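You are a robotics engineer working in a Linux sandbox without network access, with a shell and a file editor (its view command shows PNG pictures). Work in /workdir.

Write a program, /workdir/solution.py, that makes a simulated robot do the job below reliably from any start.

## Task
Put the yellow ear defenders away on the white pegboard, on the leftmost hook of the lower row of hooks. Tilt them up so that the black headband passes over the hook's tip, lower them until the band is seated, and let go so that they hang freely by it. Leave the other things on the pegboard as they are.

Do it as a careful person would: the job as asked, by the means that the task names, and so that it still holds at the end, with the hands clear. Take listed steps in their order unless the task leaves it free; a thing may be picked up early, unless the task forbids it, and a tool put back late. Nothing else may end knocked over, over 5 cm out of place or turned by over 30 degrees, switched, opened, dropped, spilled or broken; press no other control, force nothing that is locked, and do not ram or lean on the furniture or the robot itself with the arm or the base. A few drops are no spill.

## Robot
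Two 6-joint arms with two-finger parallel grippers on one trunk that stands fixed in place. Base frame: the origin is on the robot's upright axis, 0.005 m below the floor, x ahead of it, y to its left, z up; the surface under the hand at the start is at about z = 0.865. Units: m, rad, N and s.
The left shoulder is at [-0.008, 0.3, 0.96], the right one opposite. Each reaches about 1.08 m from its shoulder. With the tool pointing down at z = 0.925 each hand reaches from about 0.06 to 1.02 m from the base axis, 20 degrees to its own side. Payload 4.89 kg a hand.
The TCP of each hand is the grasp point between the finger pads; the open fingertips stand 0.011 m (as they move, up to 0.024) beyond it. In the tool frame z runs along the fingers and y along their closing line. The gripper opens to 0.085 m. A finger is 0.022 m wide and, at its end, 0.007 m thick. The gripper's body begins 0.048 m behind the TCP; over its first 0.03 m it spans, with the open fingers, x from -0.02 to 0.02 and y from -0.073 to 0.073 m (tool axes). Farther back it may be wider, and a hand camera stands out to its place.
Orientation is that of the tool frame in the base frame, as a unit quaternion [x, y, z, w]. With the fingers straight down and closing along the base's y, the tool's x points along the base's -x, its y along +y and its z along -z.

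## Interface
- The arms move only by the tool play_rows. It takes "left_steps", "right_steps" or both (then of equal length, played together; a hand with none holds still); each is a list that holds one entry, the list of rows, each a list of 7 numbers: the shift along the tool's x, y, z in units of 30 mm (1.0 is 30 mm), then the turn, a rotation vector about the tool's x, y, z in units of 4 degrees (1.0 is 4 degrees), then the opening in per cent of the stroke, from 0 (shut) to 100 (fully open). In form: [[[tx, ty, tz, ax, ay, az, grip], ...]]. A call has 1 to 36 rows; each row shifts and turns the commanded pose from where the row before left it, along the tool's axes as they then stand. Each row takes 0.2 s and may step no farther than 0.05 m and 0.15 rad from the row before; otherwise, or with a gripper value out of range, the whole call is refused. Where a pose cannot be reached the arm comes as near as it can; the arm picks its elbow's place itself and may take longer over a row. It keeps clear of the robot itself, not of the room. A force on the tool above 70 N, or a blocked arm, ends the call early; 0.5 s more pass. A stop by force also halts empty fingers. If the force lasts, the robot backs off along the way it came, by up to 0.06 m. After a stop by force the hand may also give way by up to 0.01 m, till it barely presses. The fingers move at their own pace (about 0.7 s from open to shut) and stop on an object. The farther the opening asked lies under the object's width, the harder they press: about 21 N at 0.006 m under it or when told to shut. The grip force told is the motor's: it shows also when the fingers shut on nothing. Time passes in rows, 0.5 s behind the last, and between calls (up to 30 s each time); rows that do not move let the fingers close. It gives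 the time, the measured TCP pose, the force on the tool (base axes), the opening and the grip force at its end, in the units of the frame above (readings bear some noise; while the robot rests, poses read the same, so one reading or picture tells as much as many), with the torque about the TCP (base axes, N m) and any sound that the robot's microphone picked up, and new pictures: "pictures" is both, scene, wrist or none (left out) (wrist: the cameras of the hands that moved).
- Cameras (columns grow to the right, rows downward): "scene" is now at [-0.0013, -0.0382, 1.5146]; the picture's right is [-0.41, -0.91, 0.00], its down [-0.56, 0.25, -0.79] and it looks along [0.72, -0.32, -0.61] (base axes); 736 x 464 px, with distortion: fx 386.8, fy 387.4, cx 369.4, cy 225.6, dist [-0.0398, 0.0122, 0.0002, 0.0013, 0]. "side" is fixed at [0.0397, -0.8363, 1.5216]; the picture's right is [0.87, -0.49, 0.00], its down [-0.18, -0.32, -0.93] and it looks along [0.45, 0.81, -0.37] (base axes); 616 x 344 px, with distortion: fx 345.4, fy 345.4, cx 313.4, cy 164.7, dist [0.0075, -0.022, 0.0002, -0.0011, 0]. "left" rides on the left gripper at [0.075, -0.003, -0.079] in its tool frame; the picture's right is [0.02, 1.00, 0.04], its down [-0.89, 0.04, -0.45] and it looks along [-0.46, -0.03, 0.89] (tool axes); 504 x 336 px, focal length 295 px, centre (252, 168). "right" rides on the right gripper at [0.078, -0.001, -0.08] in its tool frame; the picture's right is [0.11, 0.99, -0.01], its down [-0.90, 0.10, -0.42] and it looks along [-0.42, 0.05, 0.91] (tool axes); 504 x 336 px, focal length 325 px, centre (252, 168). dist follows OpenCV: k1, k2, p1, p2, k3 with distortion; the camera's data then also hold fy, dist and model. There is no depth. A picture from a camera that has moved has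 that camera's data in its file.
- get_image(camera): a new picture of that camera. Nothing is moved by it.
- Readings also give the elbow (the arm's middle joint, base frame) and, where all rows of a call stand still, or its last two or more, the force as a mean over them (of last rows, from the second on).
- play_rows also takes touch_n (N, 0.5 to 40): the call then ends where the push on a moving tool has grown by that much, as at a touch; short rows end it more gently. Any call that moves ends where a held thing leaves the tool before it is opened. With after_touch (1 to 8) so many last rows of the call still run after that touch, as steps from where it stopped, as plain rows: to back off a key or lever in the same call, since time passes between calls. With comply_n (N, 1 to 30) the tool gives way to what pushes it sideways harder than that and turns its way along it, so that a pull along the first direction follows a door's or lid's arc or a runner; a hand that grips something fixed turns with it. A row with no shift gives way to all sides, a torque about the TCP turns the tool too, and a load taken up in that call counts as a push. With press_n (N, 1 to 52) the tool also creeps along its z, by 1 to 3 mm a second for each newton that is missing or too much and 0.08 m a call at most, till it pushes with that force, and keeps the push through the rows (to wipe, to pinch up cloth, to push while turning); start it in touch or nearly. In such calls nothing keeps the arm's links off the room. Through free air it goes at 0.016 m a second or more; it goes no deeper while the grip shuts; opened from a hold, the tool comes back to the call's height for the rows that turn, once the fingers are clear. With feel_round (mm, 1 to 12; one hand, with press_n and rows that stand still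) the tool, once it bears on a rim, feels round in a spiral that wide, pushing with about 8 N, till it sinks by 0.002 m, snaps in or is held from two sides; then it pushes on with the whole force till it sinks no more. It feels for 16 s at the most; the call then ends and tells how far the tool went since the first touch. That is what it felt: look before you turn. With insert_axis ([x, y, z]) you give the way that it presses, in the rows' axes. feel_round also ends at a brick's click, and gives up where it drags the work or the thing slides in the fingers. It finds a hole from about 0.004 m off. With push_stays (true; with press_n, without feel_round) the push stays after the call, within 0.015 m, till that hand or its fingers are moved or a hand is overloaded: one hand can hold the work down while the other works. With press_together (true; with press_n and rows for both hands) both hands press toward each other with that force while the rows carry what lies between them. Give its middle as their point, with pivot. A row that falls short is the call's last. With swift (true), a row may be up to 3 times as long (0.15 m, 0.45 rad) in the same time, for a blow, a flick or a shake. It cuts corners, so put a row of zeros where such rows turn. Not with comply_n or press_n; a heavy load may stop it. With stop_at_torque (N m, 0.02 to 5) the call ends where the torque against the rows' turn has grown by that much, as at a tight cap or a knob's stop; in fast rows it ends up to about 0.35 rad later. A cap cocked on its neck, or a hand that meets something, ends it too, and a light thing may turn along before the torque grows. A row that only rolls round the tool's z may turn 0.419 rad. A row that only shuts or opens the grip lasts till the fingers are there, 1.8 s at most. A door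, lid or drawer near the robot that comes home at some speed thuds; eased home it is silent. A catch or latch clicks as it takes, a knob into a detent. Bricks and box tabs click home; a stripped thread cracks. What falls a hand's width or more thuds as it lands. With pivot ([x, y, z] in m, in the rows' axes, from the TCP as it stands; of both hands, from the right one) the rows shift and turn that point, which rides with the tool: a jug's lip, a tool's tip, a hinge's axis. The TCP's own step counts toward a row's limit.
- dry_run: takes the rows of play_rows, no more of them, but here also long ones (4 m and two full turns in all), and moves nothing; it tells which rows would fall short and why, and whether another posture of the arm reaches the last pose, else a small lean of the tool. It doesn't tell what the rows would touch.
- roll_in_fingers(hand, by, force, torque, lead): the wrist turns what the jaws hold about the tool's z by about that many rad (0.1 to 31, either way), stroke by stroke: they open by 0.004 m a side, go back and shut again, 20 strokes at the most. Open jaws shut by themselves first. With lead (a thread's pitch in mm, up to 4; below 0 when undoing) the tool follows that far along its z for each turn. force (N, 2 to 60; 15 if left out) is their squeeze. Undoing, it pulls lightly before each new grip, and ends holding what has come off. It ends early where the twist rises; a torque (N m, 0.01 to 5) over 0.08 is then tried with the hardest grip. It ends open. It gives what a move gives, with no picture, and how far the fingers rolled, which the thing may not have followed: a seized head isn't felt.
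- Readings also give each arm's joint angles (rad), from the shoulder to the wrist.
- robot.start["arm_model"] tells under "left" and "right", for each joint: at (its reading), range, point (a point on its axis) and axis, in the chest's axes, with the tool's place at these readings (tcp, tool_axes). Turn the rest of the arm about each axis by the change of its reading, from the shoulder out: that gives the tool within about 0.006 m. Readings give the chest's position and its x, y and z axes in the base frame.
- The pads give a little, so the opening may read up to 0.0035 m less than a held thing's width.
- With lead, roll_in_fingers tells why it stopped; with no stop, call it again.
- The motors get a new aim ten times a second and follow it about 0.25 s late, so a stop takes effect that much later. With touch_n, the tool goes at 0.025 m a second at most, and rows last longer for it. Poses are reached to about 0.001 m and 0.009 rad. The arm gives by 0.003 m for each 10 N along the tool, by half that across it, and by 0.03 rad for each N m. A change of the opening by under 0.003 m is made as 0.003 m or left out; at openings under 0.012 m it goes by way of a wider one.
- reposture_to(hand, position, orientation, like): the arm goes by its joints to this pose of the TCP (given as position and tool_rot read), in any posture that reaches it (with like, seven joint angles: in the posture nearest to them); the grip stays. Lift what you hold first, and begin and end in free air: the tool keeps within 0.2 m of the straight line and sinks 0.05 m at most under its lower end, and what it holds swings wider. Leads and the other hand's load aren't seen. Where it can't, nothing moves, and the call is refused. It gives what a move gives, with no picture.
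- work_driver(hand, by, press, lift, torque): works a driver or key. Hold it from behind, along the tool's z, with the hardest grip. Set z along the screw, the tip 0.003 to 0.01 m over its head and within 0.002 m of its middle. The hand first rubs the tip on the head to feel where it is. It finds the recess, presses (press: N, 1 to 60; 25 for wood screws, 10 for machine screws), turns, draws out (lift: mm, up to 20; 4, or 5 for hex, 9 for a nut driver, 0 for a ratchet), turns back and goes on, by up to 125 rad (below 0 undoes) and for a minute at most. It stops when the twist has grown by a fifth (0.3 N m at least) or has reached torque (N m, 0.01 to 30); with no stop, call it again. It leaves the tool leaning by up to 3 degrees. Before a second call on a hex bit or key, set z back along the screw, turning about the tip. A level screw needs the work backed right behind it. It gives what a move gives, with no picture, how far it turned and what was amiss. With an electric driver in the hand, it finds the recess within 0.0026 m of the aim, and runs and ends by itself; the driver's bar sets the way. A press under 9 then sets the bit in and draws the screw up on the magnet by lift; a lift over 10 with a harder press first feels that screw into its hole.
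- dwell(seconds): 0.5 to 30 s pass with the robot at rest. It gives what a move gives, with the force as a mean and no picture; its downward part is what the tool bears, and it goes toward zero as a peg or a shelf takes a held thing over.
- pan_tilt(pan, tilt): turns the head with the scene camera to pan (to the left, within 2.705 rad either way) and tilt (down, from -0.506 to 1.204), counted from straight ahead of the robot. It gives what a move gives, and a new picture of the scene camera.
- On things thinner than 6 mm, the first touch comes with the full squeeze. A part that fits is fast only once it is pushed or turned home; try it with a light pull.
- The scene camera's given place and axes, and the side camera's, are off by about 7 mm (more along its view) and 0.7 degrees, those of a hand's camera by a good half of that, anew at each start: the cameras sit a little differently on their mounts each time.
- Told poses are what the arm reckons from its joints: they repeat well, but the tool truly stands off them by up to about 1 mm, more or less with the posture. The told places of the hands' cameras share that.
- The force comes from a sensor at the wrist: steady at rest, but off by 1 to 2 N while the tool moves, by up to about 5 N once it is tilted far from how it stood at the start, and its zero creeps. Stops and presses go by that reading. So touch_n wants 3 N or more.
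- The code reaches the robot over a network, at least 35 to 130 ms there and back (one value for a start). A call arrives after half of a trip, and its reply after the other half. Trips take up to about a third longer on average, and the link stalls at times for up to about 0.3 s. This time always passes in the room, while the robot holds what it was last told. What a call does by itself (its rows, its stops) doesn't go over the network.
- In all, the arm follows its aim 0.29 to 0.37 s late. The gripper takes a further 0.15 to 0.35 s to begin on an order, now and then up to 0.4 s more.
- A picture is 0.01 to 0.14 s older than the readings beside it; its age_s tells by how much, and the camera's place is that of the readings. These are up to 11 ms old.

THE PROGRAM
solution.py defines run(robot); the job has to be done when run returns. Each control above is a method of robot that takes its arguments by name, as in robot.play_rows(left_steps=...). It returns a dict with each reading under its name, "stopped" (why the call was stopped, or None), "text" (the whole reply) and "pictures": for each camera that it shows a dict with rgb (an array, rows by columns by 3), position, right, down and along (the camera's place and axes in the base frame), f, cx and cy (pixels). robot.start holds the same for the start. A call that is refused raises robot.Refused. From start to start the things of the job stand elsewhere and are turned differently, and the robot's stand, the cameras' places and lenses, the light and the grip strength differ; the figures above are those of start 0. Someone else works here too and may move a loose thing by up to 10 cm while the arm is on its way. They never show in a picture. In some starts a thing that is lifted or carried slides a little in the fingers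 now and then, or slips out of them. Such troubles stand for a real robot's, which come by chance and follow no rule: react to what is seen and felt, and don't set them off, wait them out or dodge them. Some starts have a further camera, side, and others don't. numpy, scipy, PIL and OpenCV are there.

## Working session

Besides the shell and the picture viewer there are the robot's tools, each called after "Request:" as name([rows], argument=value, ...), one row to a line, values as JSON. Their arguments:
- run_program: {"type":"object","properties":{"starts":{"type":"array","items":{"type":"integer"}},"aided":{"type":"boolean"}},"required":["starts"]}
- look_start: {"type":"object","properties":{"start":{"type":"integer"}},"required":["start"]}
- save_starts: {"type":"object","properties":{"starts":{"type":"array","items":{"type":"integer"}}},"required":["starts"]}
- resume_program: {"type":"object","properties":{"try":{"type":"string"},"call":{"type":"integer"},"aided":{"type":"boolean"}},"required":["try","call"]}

Start 0 reads:
clock: 0.0
left_position: [0.3781, 0.0882, 1.3962]
left_tool_rot: [-0.001, 1.0, 0.0, 0.0]
left_contact_force: [0.0, 0.0, 0.0]
left_moment: [0.0, 0.0, 0.0]
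left_width: 0.0852
left_grasp_force: 0.0
left_joint angles: [0.511, 0.101, 0.0, 0.759, 0.86, 1.571, 0.513]
left_elbow: [0.0939, 0.393, 1.3832]
right_position: [0.3201, -0.2197, 1.3974]
right_tool_rot: [0.0, 1.0, 0.0, 0.001]
right_contact_force: [0.0, 0.0, 0.0]
right_moment: [0.0, 0.0, 0.0]
right_width: 0.0852
right_grasp_force: 0.2
right_joint angles: [0.236, -0.215, 0.0, 1.047, 0.833, 1.573, 0.236]
right_elbow: [-0.0292, -0.4341, 1.3751]
chest position: [-0.0, -0.0, 0.96]
chest axes: [[1.0, 0.0004, 0.0], [-0.0004, 1.0, 0.0], [0.0, 0.0, 1.0]]
head pan, tilt: [-0.424, 0.66]
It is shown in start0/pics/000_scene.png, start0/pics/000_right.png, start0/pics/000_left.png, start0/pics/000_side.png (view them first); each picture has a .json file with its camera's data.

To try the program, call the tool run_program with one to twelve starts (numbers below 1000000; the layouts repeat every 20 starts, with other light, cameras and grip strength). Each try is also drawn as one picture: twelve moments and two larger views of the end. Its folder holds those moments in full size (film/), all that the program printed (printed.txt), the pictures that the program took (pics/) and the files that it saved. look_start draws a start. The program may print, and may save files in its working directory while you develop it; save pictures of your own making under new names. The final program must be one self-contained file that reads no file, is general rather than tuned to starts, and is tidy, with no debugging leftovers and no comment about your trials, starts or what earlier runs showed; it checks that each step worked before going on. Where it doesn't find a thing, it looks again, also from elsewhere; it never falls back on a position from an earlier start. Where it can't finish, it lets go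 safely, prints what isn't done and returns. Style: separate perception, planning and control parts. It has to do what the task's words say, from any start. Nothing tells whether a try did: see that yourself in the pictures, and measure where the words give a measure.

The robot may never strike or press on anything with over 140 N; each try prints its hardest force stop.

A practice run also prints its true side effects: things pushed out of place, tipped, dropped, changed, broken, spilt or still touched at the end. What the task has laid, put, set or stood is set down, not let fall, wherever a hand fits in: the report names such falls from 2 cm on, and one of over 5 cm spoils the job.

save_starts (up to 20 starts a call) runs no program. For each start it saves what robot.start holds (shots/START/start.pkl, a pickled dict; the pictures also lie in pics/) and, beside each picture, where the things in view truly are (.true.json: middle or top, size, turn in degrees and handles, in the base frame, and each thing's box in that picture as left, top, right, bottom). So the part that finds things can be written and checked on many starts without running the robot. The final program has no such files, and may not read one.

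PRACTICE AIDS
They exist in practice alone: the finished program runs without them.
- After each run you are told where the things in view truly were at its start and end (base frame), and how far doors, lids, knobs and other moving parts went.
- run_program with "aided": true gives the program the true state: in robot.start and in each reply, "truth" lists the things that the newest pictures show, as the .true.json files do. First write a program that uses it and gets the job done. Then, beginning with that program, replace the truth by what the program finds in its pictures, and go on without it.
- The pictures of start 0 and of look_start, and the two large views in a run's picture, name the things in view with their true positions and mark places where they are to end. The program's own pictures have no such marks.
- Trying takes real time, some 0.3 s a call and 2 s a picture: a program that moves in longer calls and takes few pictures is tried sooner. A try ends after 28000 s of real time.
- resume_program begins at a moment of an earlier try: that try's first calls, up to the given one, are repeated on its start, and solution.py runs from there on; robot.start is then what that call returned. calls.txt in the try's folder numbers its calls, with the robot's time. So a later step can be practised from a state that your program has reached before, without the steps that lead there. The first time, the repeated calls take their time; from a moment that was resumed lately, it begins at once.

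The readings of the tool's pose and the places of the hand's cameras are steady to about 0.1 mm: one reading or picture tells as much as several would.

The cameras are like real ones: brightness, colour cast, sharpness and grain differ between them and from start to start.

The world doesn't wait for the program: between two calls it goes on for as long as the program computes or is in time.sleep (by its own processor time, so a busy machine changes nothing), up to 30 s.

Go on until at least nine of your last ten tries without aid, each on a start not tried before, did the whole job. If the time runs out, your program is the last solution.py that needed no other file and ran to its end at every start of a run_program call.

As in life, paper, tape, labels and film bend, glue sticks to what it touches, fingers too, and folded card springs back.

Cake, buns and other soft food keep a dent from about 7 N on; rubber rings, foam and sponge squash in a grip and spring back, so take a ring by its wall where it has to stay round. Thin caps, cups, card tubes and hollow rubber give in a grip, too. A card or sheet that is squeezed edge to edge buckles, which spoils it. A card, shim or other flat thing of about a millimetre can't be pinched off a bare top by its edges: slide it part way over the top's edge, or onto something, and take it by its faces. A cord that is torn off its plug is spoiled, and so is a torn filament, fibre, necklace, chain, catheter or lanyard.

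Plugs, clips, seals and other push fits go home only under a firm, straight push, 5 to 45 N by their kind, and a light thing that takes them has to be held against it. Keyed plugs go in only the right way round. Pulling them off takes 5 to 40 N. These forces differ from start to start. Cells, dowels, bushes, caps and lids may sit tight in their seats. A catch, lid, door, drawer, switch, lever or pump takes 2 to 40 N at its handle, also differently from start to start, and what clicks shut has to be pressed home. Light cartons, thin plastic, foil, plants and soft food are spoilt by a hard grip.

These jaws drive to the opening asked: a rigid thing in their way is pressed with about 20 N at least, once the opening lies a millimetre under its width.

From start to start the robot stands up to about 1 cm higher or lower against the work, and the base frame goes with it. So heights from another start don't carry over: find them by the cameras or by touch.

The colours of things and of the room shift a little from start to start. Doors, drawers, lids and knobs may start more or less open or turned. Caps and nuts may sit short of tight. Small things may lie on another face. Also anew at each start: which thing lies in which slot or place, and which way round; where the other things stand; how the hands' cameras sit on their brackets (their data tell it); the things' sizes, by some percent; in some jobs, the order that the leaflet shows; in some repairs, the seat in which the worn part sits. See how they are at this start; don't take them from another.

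```bash
cd /workdir; ls -laR . | head -50; for f in start0/pics/*.json; do echo $f; cat $f; echo; done; nproc; free -g; python3 -c "import cv2, scipy, numpy; print(cv2.__version__, scipy.__version__, numpy.__version__)"; pip list 2>/dev/null
```

```text
.:
total 16
drwxr-xr-x  4 agent agent 4096 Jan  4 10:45 .
drwxr-xr-x 22 root  root  4096 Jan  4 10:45 ..
drwxr-xr-x  2 agent agent 4096 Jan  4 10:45 pics
drwxr-xr-x  3 agent agent 4096 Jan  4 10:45 start0

./pics:
total 8
drwxr-xr-x 2 agent agent 4096 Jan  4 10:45 .
drwxr-xr-x 4 agent agent 4096 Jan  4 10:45 ..

./start0:
total 12
drwxr-xr-x 3 agent agent 4096 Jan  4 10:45 .
drwxr-xr-x 4 agent agent 4096 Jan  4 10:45 ..
drwxr-xr-x 2 agent agent 4096 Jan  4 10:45 pics

./start0/pics:
total 1256
drwxr-xr-x 2 agent agent   4096 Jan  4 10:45 .
drwxr-xr-x 3 agent agent   4096 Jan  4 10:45 ..
-rw-r--r-- 1 agent agent    199 Jan  1  1970 000_left.json
-rw-r--r-- 1 agent agent 239471 Jan  1  1970 000_left.png
-rw-r--r-- 1 agent agent    197 Jan  1  1970 000_right.json
-rw-r--r-- 1 agent agent 208483 Jan  1  1970 000_right.png
-rw-r--r-- 1 agent agent    279 Jan  1  1970 000_scene.json
-rw-r--r-- 1 agent agent 506980 Jan  1  1970 000_scene.png
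-rw-r--r-- 1 agent agent    275 Jan  1  1970 000_side.json
-rw-r--r-- 1 agent agent 299887 Jan  1  1970 000_side.png
start0/pics/000_left.json
{"position": [0.3039, 0.0845, 1.4757], "right": [-0.027, 0.9987, -0.0436], "down": [0.8897, 0.0439, 0.4544], "along": [0.4557, -0.0264, -0.8898], "f": 295.1, "cx": 252.0, "cy": 168.0, "age_s": 0.042}
start0/pics/000_right.json
{"position": [0.242, -0.219, 1.4784], "right": [-0.1102, 0.9939, 0.0096], "down": [0.9025, 0.0961, 0.4197], "along": [0.4162, 0.0549, -0.9076], "f": 324.6, "cx": 252.0, "cy": 168.0, "age_s": 0.044}
start0/pics/000_scene.json
{"position": [-0.0013, -0.0382, 1.5146], "right": [-0.4108, -0.9117, 0.0], "down": [-0.5586, 0.2517, -0.7903], "along": [0.7205, -0.3247, -0.6127], "f": 386.8, "cx": 369.4, "cy": 225.6, "fy": 387.4, "dist": [-0.0398, 0.0122, 0.0002, 0.0013, 0], "model": "radial", "age_s": 0.032}
start0/pics/000_side.json
{"position": [0.0397, -0.8363, 1.5216], "right": [0.8735, -0.4869, 0.0], "down": [-0.18, -0.3228, -0.9292], "along": [0.4524, 0.8116, -0.3696], "f": 345.4, "cx": 313.4, "cy": 164.7, "fy": 345.4, "dist": [0.0075, -0.022, 0.0002, -0.0011, 0], "model": "radial", "age_s": 0.048}
2
               total        used        free      shared  buff/cache   available
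Mem:               3           0           3           0           0           3
Swap:              0           0           0
4.12.0 1.16.1 2.3.5
```

View /workdir/start0/pics/000_scene.png

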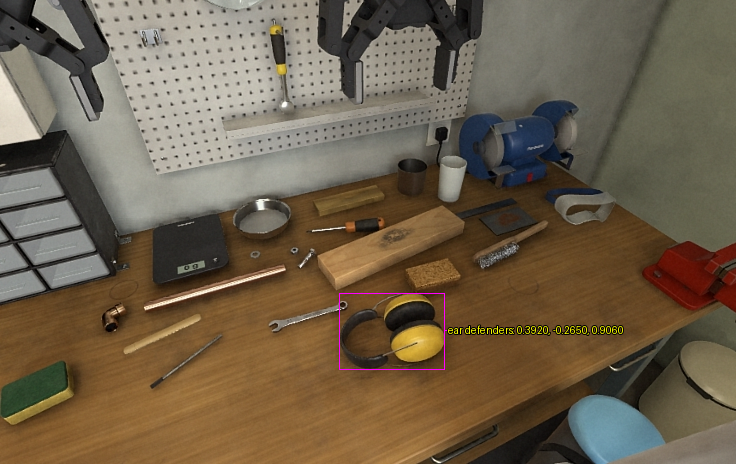

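View /workdir/start0/pics/000_right.png

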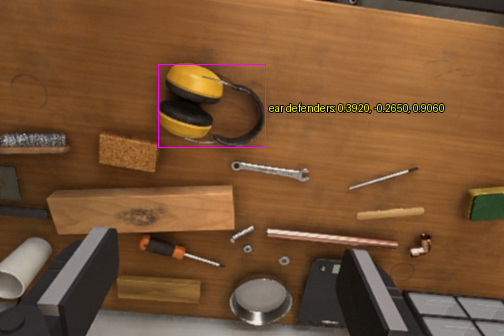

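View /workdir/start0/pics/000_left.png

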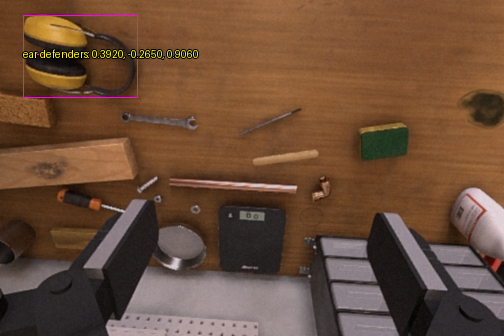

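View /workdir/start0/pics/000_side.png

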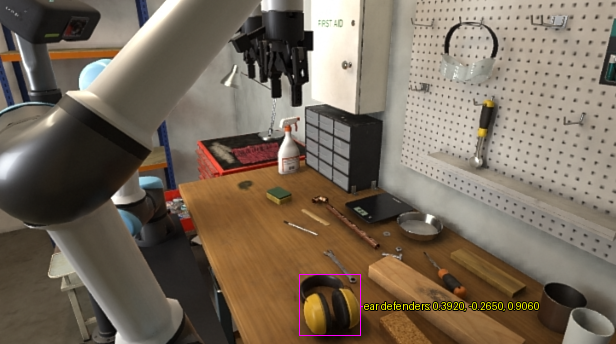

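Request:
save_starts(starts=[0,1,2,3,4,5,6,7,8,9,10,11,12,13,14,15,16,17,18,19])

```text
shots/0: start.pkl, pics/000_scene.true.json, pics/000_right.true.json, pics/000_left.true.json, pics/000_side.true.json
shots/1: start.pkl, pics/000_scene.true.json, pics/000_right.true.json, pics/000_left.true.json, pics/000_side.true.json
shots/2: start.pkl, pics/000_scene.true.json, pics/000_right.true.json, pics/000_left.true.json, pics/000_side.true.json
shots/3: start.pkl, pics/000_scene.true.json, pics/000_right.true.json, pics/000_left.true.json, pics/000_side.true.json
shots/4: start.pkl, pics/000_scene.true.json, pics/000_right.true.json, pics/000_left.true.json, pics/000_side.true.json
shots/5: start.pkl, pics/000_scene.true.json, pics/000_right.true.json, pics/000_left.true.json, pics/000_side.true.json
shots/6: start.pkl, pics/000_scene.true.json, pics/000_right.true.json, pics/000_left.true.json, pics/000_side.true.json
shots/7: start.pkl, pics/000_scene.true.json, pics/000_right.true.json, pics/000_left.true.json, pics/000_side.true.json
shots/8: start.pkl, pics/000_scene.true.json, pics/000_right.true.json, pics/000_left.true.json, pics/000_side.true.json
shots/9: start.pkl, pics/000_scene.true.json, pics/000_right.true.json, pics/000_left.true.json, pics/000_side.true.json
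shots/10: start.pkl, pics/000_scene.true.json, pics/000_right.true.json, pics/000_left.true.json, pics/000_side.true.json
shots/11: start.pkl, pics/000_scene.true.json, pics/000_right.true.json, pics/000_left.true.json, pics/000_side.true.json
shots/12: start.pkl, pics/000_scene.true.json, pics/000_right.true.json, pics/000_left.true.json, pics/000_side.true.json
shots/13: start.pkl, pics/000_scene.true.json, pics/000_right.true.json, pics/000_left.true.json, pics/000_side.true.json
shots/14: start.pkl, pics/000_scene.true.json, pics/000_right.true.json, pics/000_left.true.json, pics/000_side.true.json
shots/15: start.pkl, pics/000_scene.true.json, pics/000_right.true.json, pics/000_left.true.json, pics/000_side.true.json
shots/16: start.pkl, pics/000_scene.true.json, pics/000_right.true.json, pics/000_left.true.json, pics/000_side.true.json
shots/17: start.pkl, pics/000_scene.true.json, pics/000_right.true.json, pics/000_left.true.json, pics/000_side.true.json
shots/18: start.pkl, pics/000_scene.true.json, pics/000_right.true.json, pics/000_left.true.json, pics/000_side.true.json
shots/19: start.pkl, pics/000_scene.true.json, pics/000_right.true.json, pics/000_left.true.json, pics/000_side.true.json
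```

Request:
look_start(start=1)

```text
clock: 0.0
left_position: [0.3623, 0.139, 1.4105]
left_tool_rot: [0.001, 1.0, 0.0, 0.0]
left_contact_force: [0.0, 0.0, 0.0]
left_moment: [0.0, 0.0, 0.0]
left_width: 0.0851
left_grasp_force: 0.0
left_joint angles: [0.417, 0.009, 0.0, 0.81, 0.819, 1.571, 0.417]
left_elbow: [0.0611, 0.412, 1.385]
right_position: [0.3556, -0.1541, 1.3902]
right_tool_rot: [0.001, 1.0, 0.0, 0.0]
right_contact_force: [0.0, 0.0, 0.0]
right_moment: [0.0, 0.0, 0.0]
right_width: 0.0851
right_grasp_force: 0.1
right_joint angles: [0.389, -0.066, 0.0, 0.953, 0.885, 1.571, 0.389]
right_elbow: [0.0311, -0.424, 1.384]
chest position: [-0.0001, -0.0, 0.9599]
chest axes: [[1.0, -0.0004, 0.0], [0.0004, 1.0, 0.0], [0.0, 0.0, 1.0]]
head pan, tilt: [0.162, 0.724]
pictures: runs/002_start1/pics/000_scene.png, runs/002_start1/pics/000_right.png, runs/002_start1/pics/000_left.png, runs/002_start1/pics/000_side.png
```

```bash
cd /workdir; ls shots/0 shots/0/pics; for f in shots/0/pics/*.true.json; do echo $f; cat $f; echo; done; python3 -c "
import pickle
d=pickle.load(open('shots/0/start.pkl','rb'))
for k,v in d.items():
    if k=='pictures':
        for c,p in v.items(): print(c,{a:(b.shape if a=='rgb' else b) for a,b in p.items()})
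    else: print(k,repr(v))
"; for i in $(seq 0 19); do cat shots/$i/pics/000_scene.true.json; echo; done
```

```text
shots/0:
pics
start.pkl

shots/0/pics:
000_left.json
000_left.png
000_left.true.json
000_right.json
000_right.png
000_right.true.json
000_scene.json
000_scene.png
000_scene.true.json
000_side.json
000_side.png
000_side.true.json
shots/0/pics/000_left.true.json
{"time_s": 0.0, "things": [{"name": "ear defenders", "centre": [0.392, -0.265, 0.906], "size": [0.126, 0.191, 0.082], "yaw": -14.0, "tilt": 0, "foot_top_z": [0.865, 0.947], "handles": [[0.414, -0.178, 0.882]], "box": [23, 15, 137, 97]}, {"name": "bottom left pegboard hook", "top": [0.918, 0.017, 1.327], "size": [0.006, 0.025], "yaw": -90.0}]}
shots/0/pics/000_right.true.json
{"time_s": 0.0, "things": [{"name": "ear defenders", "centre": [0.392, -0.265, 0.906], "size": [0.126, 0.191, 0.082], "yaw": -14.0, "tilt": 0, "foot_top_z": [0.865, 0.947], "handles": [[0.414, -0.178, 0.882]], "box": [158, 64, 265, 147]}, {"name": "bottom left pegboard hook", "top": [0.918, 0.017, 1.327], "size": [0.006, 0.025], "yaw": -90.0}]}
shots/0/pics/000_scene.true.json
{"time_s": 0.0, "things": [{"name": "ear defenders", "centre": [0.392, -0.265, 0.906], "size": [0.126, 0.191, 0.082], "yaw": -14.0, "tilt": 0, "foot_top_z": [0.865, 0.947], "handles": [[0.414, -0.178, 0.882]], "box": [339, 293, 444, 369]}, {"name": "bottom left pegboard hook", "top": [0.918, 0.017, 1.327], "size": [0.006, 0.025], "yaw": -90.0}]}
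shots/0/pics/000_side.true.json
{"time_s": 0.0, "things": [{"name": "ear defenders", "centre": [0.392, -0.265, 0.906], "size": [0.126, 0.191, 0.082], "yaw": -14.0, "tilt": 0, "foot_top_z": [0.865, 0.947], "handles": [[0.414, -0.178, 0.882]], "box": [299, 274, 360, 335]}, {"name": "bottom left pegboard hook", "top": [0.918, 0.017, 1.327], "size": [0.006, 0.025], "yaw": -90.0}]}
stopped None
text 'clock: 0.0\nleft_position: [0.3781, 0.0882, 1.3962]\nleft_tool_rot: [-0.001, 1.0, 0.0, 0.0]\nleft_contact_force: [0.0, 0.0, 0.0]\nleft_moment: [0.0, 0.0, 0.0]\nleft_width: 0.0852\nleft_grasp_force: 0.0\nleft_joint angles: [0.511, 0.101, 0.0, 0.759, 0.86, 1.571, 0.513]\nleft_elbow: [0.0939, 0.393, 1.3832]\nright_position: [0.3201, -0.2197, 1.3974]\nright_tool_rot: [0.0, 1.0, 0.0, 0.001]\nright_contact_force: [0.0, 0.0, 0.0]\nright_moment: [0.0, 0.0, 0.0]\nright_width: 0.0852\nright_grasp_force: 0.2\nright_joint angles: [0.236, -0.215, 0.0, 1.047, 0.833, 1.573, 0.236]\nright_elbow: [-0.0292, -0.4341, 1.3751]\nchest position: [-0.0, -0.0, 0.96]\nchest axes: [[1.0, 0.0004, 0.0], [-0.0004, 1.0, 0.0], [0.0, 0.0, 1.0]]\nhead pan, tilt: [-0.424, 0.66]'
clock 0.0
left_position [0.3781, 0.0882, 1.3962]
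left_tool_rot [-0.001, 1.0, 0.0, 0.0]
left_contact_force [0.0, 0.0, 0.0]
left_moment [0.0, 0.0, 0.0]
left_width 0.0852
left_grasp_force 0.0
left_joint angles [0.511, 0.101, 0.0, 0.759, 0.86, 1.571, 0.513]
left_elbow [0.0939, 0.393, 1.3832]
right_position [0.3201, -0.2197, 1.3974]
right_tool_rot [0.0, 1.0, 0.0, 0.001]
right_contact_force [0.0, 0.0, 0.0]
right_moment [0.0, 0.0, 0.0]
right_width 0.0852
right_grasp_force 0.2
right_joint angles [0.236, -0.215, 0.0, 1.047, 0.833, 1.573, 0.236]
right_elbow [-0.0292, -0.4341, 1.3751]
chest position [-0.0, -0.0, 0.96]
chest axes [[1.0, 0.0004, 0.0], [-0.0004, 1.0, 0.0], [0.0, 0.0, 1.0]]
head pan, tilt [-0.424, 0.66]
scene {'position': array([-1.3000e-03, -3.8200e-02,  1.5146e+00]), 'right': array([-0.4108, -0.9117,  0.    ]), 'down': array([-0.5586,  0.2517, -0.7903]), 'along': array([ 0.7205, -0.3247, -0.6127]), 'f': 386.8, 'cx': 369.4, 'cy': 225.6, 'fy': 387.4, 'dist': array([-0.0398,  0.0122,  0.0002,  0.0013,  0.    ]), 'model': 'radial', 'age_s': 0.032, 'rgb': (464, 736, 3)}
right {'position': array([ 0.242 , -0.219 ,  1.4784]), 'right': array([-0.1102,  0.9939,  0.0096]), 'down': array([0.9025, 0.0961, 0.4197]), 'along': array([ 0.4162,  0.0549, -0.9076]), 'f': 324.6, 'cx': 252.0, 'cy': 168.0, 'age_s': 0.044, 'rgb': (336, 504, 3)}
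left {'position': array([0.3039, 0.0845, 1.4757]), 'right': array([-0.027 ,  0.9987, -0.0436]), 'down': array([0.8897, 0.0439, 0.4544]), 'along': array([ 0.4557, -0.0264, -0.8898]), 'f': 295.1, 'cx': 252.0, 'cy': 168.0, 'age_s': 0.042, 'rgb': (336, 504, 3)}
side {'position': array([ 0.0397, -0.8363,  1.5216]), 'right': array([ 0.8735, -0.4869,  0.    ]), 'down': array([-0.18  , -0.3228, -0.9292]), 'along': array([ 0.4524,  0.8116, -0.3696]), 'f': 345.4, 'cx': 313.4, 'cy': 164.7, 'fy': 345.4, 'dist': array([ 0.0075, -0.022 ,  0.0002, -0.0011,  0.    ]), 'model': 'radial', 'age_s': 0.048, 'rgb': (344, 616, 3)}
arm_model {'left': {'at': [0.51103, 0.10088, 0.0, 0.75939, 0.85992, 1.57062, 0.51225], 'range': [[-2.96706, 2.96706], [-1.65806, 1.95477], [0.0, 0.0], [0.03491, 2.86234], [-1.15192, 4.76475], [-2.96706, 2.96706], [-3.05433, 3.05433]], 'point': [[0.06, 0.42, 0.0], [-0.0075, 0.2996, 0.0], [-0.0075, 0.2996, 0.0], [0.0939, 0.393, 0.4228], [0.3531, 0.2476, 0.6785], [0.291, 0.1369, 0.6785], [0.3782, 0.088, 0.5785]], 'axis': [[0.0, 0.0, -1.0], [0.4891, 0.8722, 0.0], [0.0, 0.0, 0.0], [0.4891, 0.8722, 0.0], [-0.4891, -0.8722, 0.0], [0.8722, -0.4891, -0.0004], [0.0004, 0.0, 1.0]], 'slides': [False, False, False, False, False, False, False], 'tcp': [0.3781, 0.088, 0.4364], 'tool_axes': [[-1.0, -0.0012, 0.0004], [-0.0012, 1.0, 0.0], [-0.0004, 0.0, -1.0]]}, 'right': {'at': [0.23579, -0.2145, 0.0, 1.0465, 0.83305, 1.57167, 0.23632], 'range': [[-2.96706, 2.96706], [-1.65806, 1.95477], [0.0, 0.0], [0.03491, 2.86234], [-1.15192, 4.76475], [-2.96706, 2.96706], [-3.05433, 3.05433]], 'point': [[0.06, -0.42, 0.0], [0.0278, -0.2858, 0.0], [0.0278, -0.2858, 0.0], [-0.0296, -0.4343, 0.4153], [0.2522, -0.3666, 0.6792], [0.2225, -0.2431, 0.6792], [0.3199, -0.2198, 0.5793]], 'axis': [[0.0, 0.0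, 1.0], [-0.2336, 0.9723, 0.0], [0.0, 0.0, 0.0], [-0.2336, 0.9723, 0.0], [0.2336, -0.9723, 0.0], [-0.9723, -0.2336, -0.001], [0.0012, -0.0006, -1.0]], 'slides': [False, False, False, False, False, False, False], 'tcp': [0.3201, -0.2199, 0.4373], 'tool_axes': [[-1.0, 0.0006, -0.0012], [0.0006, 1.0, -0.0006], [0.0012, -0.0006, -1.0]]}}
{"time_s": 0.0, "things": [{"name": "ear defenders", "centre": [0.392, -0.265, 0.906], "size": [0.126, 0.191, 0.082], "yaw": -14.0, "tilt": 0, "foot_top_z": [0.865, 0.947], "handles": [[0.414, -0.178, 0.882]], "box": [339, 293, 444, 369]}, {"name": "bottom left pegboard hook", "top": [0.918, 0.017, 1.327], "size": [0.006, 0.025], "yaw": -90.0}]}
{"time_s": 0.0, "things": [{"name": "ear defenders", "centre": [0.349, -0.094, 0.9], "size": [0.126, 0.191, 0.082], "yaw": 153.0, "tilt": 0, "foot_top_z": [0.858, 0.941], "handles": [[0.308, -0.174, 0.876]], "box": [416, 308, 515, 399]}, {"name": "bottom left pegboard hook", "top": [0.998, -0.035, 1.32], "size": [0.006, 0.025], "yaw": -97.0}]}
{"time_s": 0.0, "things": [{"name": "ear defenders", "centre": [0.347, 0.013, 0.911], "size": [0.126, 0.191, 0.082], "yaw": 135.0, "tilt": 0, "foot_top_z": [0.87, 0.952], "handles": [[0.283, -0.05, 0.887]], "box": [348, 307, 428, 396]}, {"name": "bottom left pegboard hook", "top": [0.935, 0.036, 1.332], "size": [0.006, 0.025], "yaw": -88.0}]}
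{"time_s": 0.0, "things": [{"name": "ear defenders", "centre": [0.374, 0.004, 0.906], "size": [0.126, 0.191, 0.082], "yaw": -145.0, "tilt": 0, "foot_top_z": [0.865, 0.947], "handles": [[0.426, -0.07, 0.882]], "box": [332, 331, 420, 407]}, {"name": "bottom left pegboard hook", "top": [0.937, 0.083, 1.327], "size": [0.006, 0.025], "yaw": -86.0}]}
{"time_s": 0.0, "things": [{"name": "ear defenders", "centre": [0.362, -0.062, 0.906], "size": [0.126, 0.191, 0.082], "yaw": -2.0, "tilt": 0, "foot_top_z": [0.865, 0.947], "handles": [[0.366, 0.028, 0.882]], "box": [326, 300, 425, 371]}, {"name": "bottom left pegboard hook", "top": [0.969, 0.177, 1.327], "size": [0.006, 0.025], "yaw": -85.0}]}
{"time_s": 0.0, "things": [{"name": "ear defenders", "centre": [0.349, -0.167, 0.904], "size": [0.126, 0.191, 0.082], "yaw": -77.0, "tilt": 0, "foot_top_z": [0.863, 0.945], "handles": [[0.436, -0.146, 0.88]], "box": [431, 307, 528, 410]}, {"name": "bottom left pegboard hook", "top": [0.963, 0.223, 1.325], "size": [0.006, 0.025], "yaw": -86.0}]}
{"time_s": 0.0, "things": [{"name": "ear defenders", "centre": [0.286, 0.148, 0.896], "size": [0.126, 0.191, 0.082], "yaw": 169.0, "tilt": 0, "foot_top_z": [0.855, 0.937], "handles": [[0.269, 0.06, 0.872]], "box": [334, 282, 421, 363]}, {"name": "bottom left pegboard hook", "top": [0.919, 0.075, 1.317], "size": [0.006, 0.025], "yaw": -89.0}]}
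{"time_s": 0.0, "things": [{"name": "ear defenders", "centre": [0.366, -0.168, 0.9], "size": [0.126, 0.191, 0.082], "yaw": 30.0, "tilt": 0, "foot_top_z": [0.859, 0.941], "handles": [[0.321, -0.091, 0.876]], "box": [367, 293, 466, 393]}, {"name": "bottom left pegboard hook", "top": [0.971, 0.103, 1.321], "size": [0.006, 0.025], "yaw": -95.0}]}
{"time_s": 0.0, "things": [{"name": "ear defenders", "centre": [0.308, 0.068, 0.908], "size": [0.126, 0.191, 0.082], "yaw": 11.0, "tilt": 0, "foot_top_z": [0.867, 0.949], "handles": [[0.291, 0.156, 0.884]], "box": [285, 338, 400, 423]}, {"name": "bottom left pegboard hook", "top": [0.936, 0.033, 1.329], "size": [0.006, 0.025], "yaw": -89.0}]}
{"time_s": 0.0, "things": [{"name": "ear defenders", "centre": [0.353, -0.045, 0.893], "size": [0.126, 0.191, 0.082], "yaw": 108.0, "tilt": 0, "foot_top_z": [0.852, 0.934], "handles": [[0.267, -0.073, 0.869]], "box": [306, 307, 385, 405]}, {"name": "bottom left pegboard hook", "top": [0.974, 0.031, 1.314], "size": [0.006, 0.025], "yaw": -87.0}]}
{"time_s": 0.0, "things": [{"name": "ear defenders", "centre": [0.334, 0.075, 0.892], "size": [0.126, 0.191, 0.082], "yaw": 98.0, "tilt": 0, "foot_top_z": [0.85, 0.933], "handles": [[0.245, 0.063, 0.868]], "box": [332, 311, 404, 423]}, {"name": "bottom left pegboard hook", "top": [0.928, -0.004, 1.312], "size": [0.006, 0.025], "yaw": -91.0}]}
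{"time_s": 0.0, "things": [{"name": "ear defenders", "centre": [0.302, 0.103, 0.893], "size": [0.126, 0.191, 0.082], "yaw": -117.0, "tilt": 0, "foot_top_z": [0.852, 0.934], "handles": [[0.383, 0.062, 0.869]], "box": [270, 343, 376, 452]}, {"name": "bottom left pegboard hook", "top": [0.94, 0.149, 1.314], "size": [0.006, 0.025], "yaw": -84.0}]}
{"time_s": 0.0, "things": [{"name": "ear defenders", "centre": [0.393, -0.142, 0.893], "size": [0.126, 0.191, 0.082], "yaw": 122.0, "tilt": 0, "foot_top_z": [0.852, 0.934], "handles": [[0.317, -0.19, 0.869]], "box": [412, 323, 511, 431]}, {"name": "bottom left pegboard hook", "top": [0.942, 0.038, 1.314], "size": [0.006, 0.025], "yaw": -89.0}]}
{"time_s": 0.0, "things": [{"name": "ear defenders", "centre": [0.377, -0.216, 0.898], "size": [0.126, 0.191, 0.082], "yaw": -10.0, "tilt": 0, "foot_top_z": [0.857, 0.94], "handles": [[0.393, -0.128, 0.874]], "box": [380, 325, 498, 408]}, {"name": "bottom left pegboard hook", "top": [0.922, -0.015, 1.319], "size": [0.006, 0.025], "yaw": -92.0}]}
{"time_s": 0.0, "things": [{"name": "ear defenders", "centre": [0.358, -0.31, 0.896], "size": [0.126, 0.191, 0.082], "yaw": 18.0, "tilt": 0, "foot_top_z": [0.854, 0.937], "handles": [[0.33, -0.224, 0.872]], "box": [452, 313, 552, 399]}, {"name": "bottom left pegboard hook", "top": [0.939, -0.036, 1.316], "size": [0.006, 0.025], "yaw": -94.0}]}
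{"time_s": 0.0, "things": [{"name": "ear defenders", "centre": [0.374, -0.216, 0.901], "size": [0.126, 0.191, 0.082], "yaw": -113.0, "tilt": 0, "foot_top_z": [0.86, 0.942], "handles": [[0.457, -0.25, 0.877]], "box": [422, 325, 499, 421]}, {"name": "bottom left pegboard hook", "top": [0.94, -0.065, 1.322], "size": [0.006, 0.025], "yaw": -95.0}]}
{"time_s": 0.0, "things": [{"name": "ear defenders", "centre": [0.306, 0.074, 0.892], "size": [0.126, 0.191, 0.082], "yaw": -178.0, "tilt": 0, "foot_top_z": [0.851, 0.933], "handles": [[0.309, -0.016, 0.868]], "box": [294, 352, 413, 440]}, {"name": "bottom left pegboard hook", "top": [0.95, 0.04, 1.313], "size": [0.006, 0.025], "yaw": -86.0}]}
{"time_s": 0.0, "things": [{"name": "ear defenders", "centre": [0.396, 0.072, 0.905], "size": [0.126, 0.191, 0.082], "yaw": 56.0, "tilt": 0, "foot_top_z": [0.864, 0.946], "handles": [[0.322, 0.123, 0.881]], "box": [243, 318, 332, 421]}, {"name": "bottom left pegboard hook", "top": [0.931, 0.054, 1.326], "size": [0.006, 0.025], "yaw": -88.0}]}
{"time_s": 0.0, "things": [{"name": "ear defenders", "centre": [0.312, -0.15, 0.892], "size": [0.126, 0.191, 0.082], "yaw": 34.0, "tilt": 0, "foot_top_z": [0.851, 0.933], "handles": [[0.261, -0.076, 0.868]], "box": [386, 313, 477, 406]}, {"name": "bottom left pegboard hook", "top": [0.928, 0.088, 1.313], "size": [0.006, 0.025], "yaw": -89.0}]}
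{"time_s": 0.0, "things": [{"name": "ear defenders", "centre": [0.414, 0.108, 0.9], "size": [0.126, 0.191, 0.082], "yaw": -170.0, "tilt": 0, "foot_top_z": [0.859, 0.941], "handles": [[0.43, 0.02, 0.876]], "box": [368, 319, 456, 390]}, {"name": "bottom left pegboard hook", "top": [0.935, 0.05, 1.321], "size": [0.006, 0.025], "yaw": -90.0}]}
```

View /workdir/runs/002_start1/pics/000_side.png

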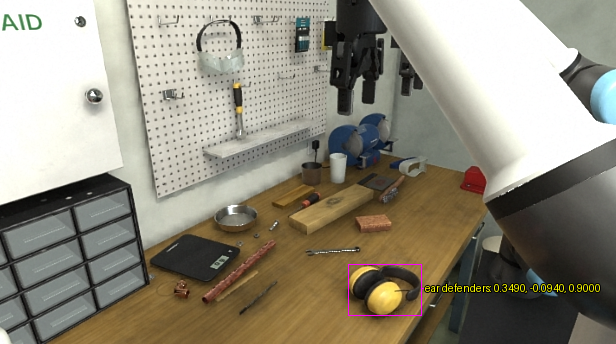

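```bash
cd /workdir; mkdir -p dev; cat > dev/tile.py <<'E'
import cv2, numpy as np, sys
def tile(ims, cols, scale=1.0):
    ims=[cv2.resize(i,None,fx=scale,fy=scale,interpolation=cv2.INTER_AREA if scale<1 else cv2.INTER_CUBIC) for i in ims]
    h=max(i.shape[0] for i in ims); w=max(i.shape[1] for i in ims)
    rows=(len(ims)+cols-1)//cols
    o=np.zeros((rows*h,cols*w,3),np.uint8)
    for k,i in enumerate(ims):
        o[k//cols*h:k//cols*h+i.shape[0],k%cols*w:k%cols*w+i.shape[1]]=i
    return o
if __name__=='__main__':
    out,cols,scale=sys.argv[1],int(sys.argv[2]),float(sys.argv[3])
    ims=[]
    for f in sys.argv[4:]:
        i=cv2.imread(f); cv2.putText(i,f[-45:],(3,14),0,0.45,(0,255,0),1); ims.append(i)
    cv2.imwrite(out,tile(ims,cols,scale))
E
python3 dev/tile.py dev/a.png 4 0.66 $(for i in $(seq 0 19); do echo shots/$i/pics/000_scene.png; done)
python3 dev/tile.py dev/b.png 4 0.8 $(for i in $(seq 0 19); do echo shots/$i/pics/000_side.png; done)
```

```text
(no output)
```

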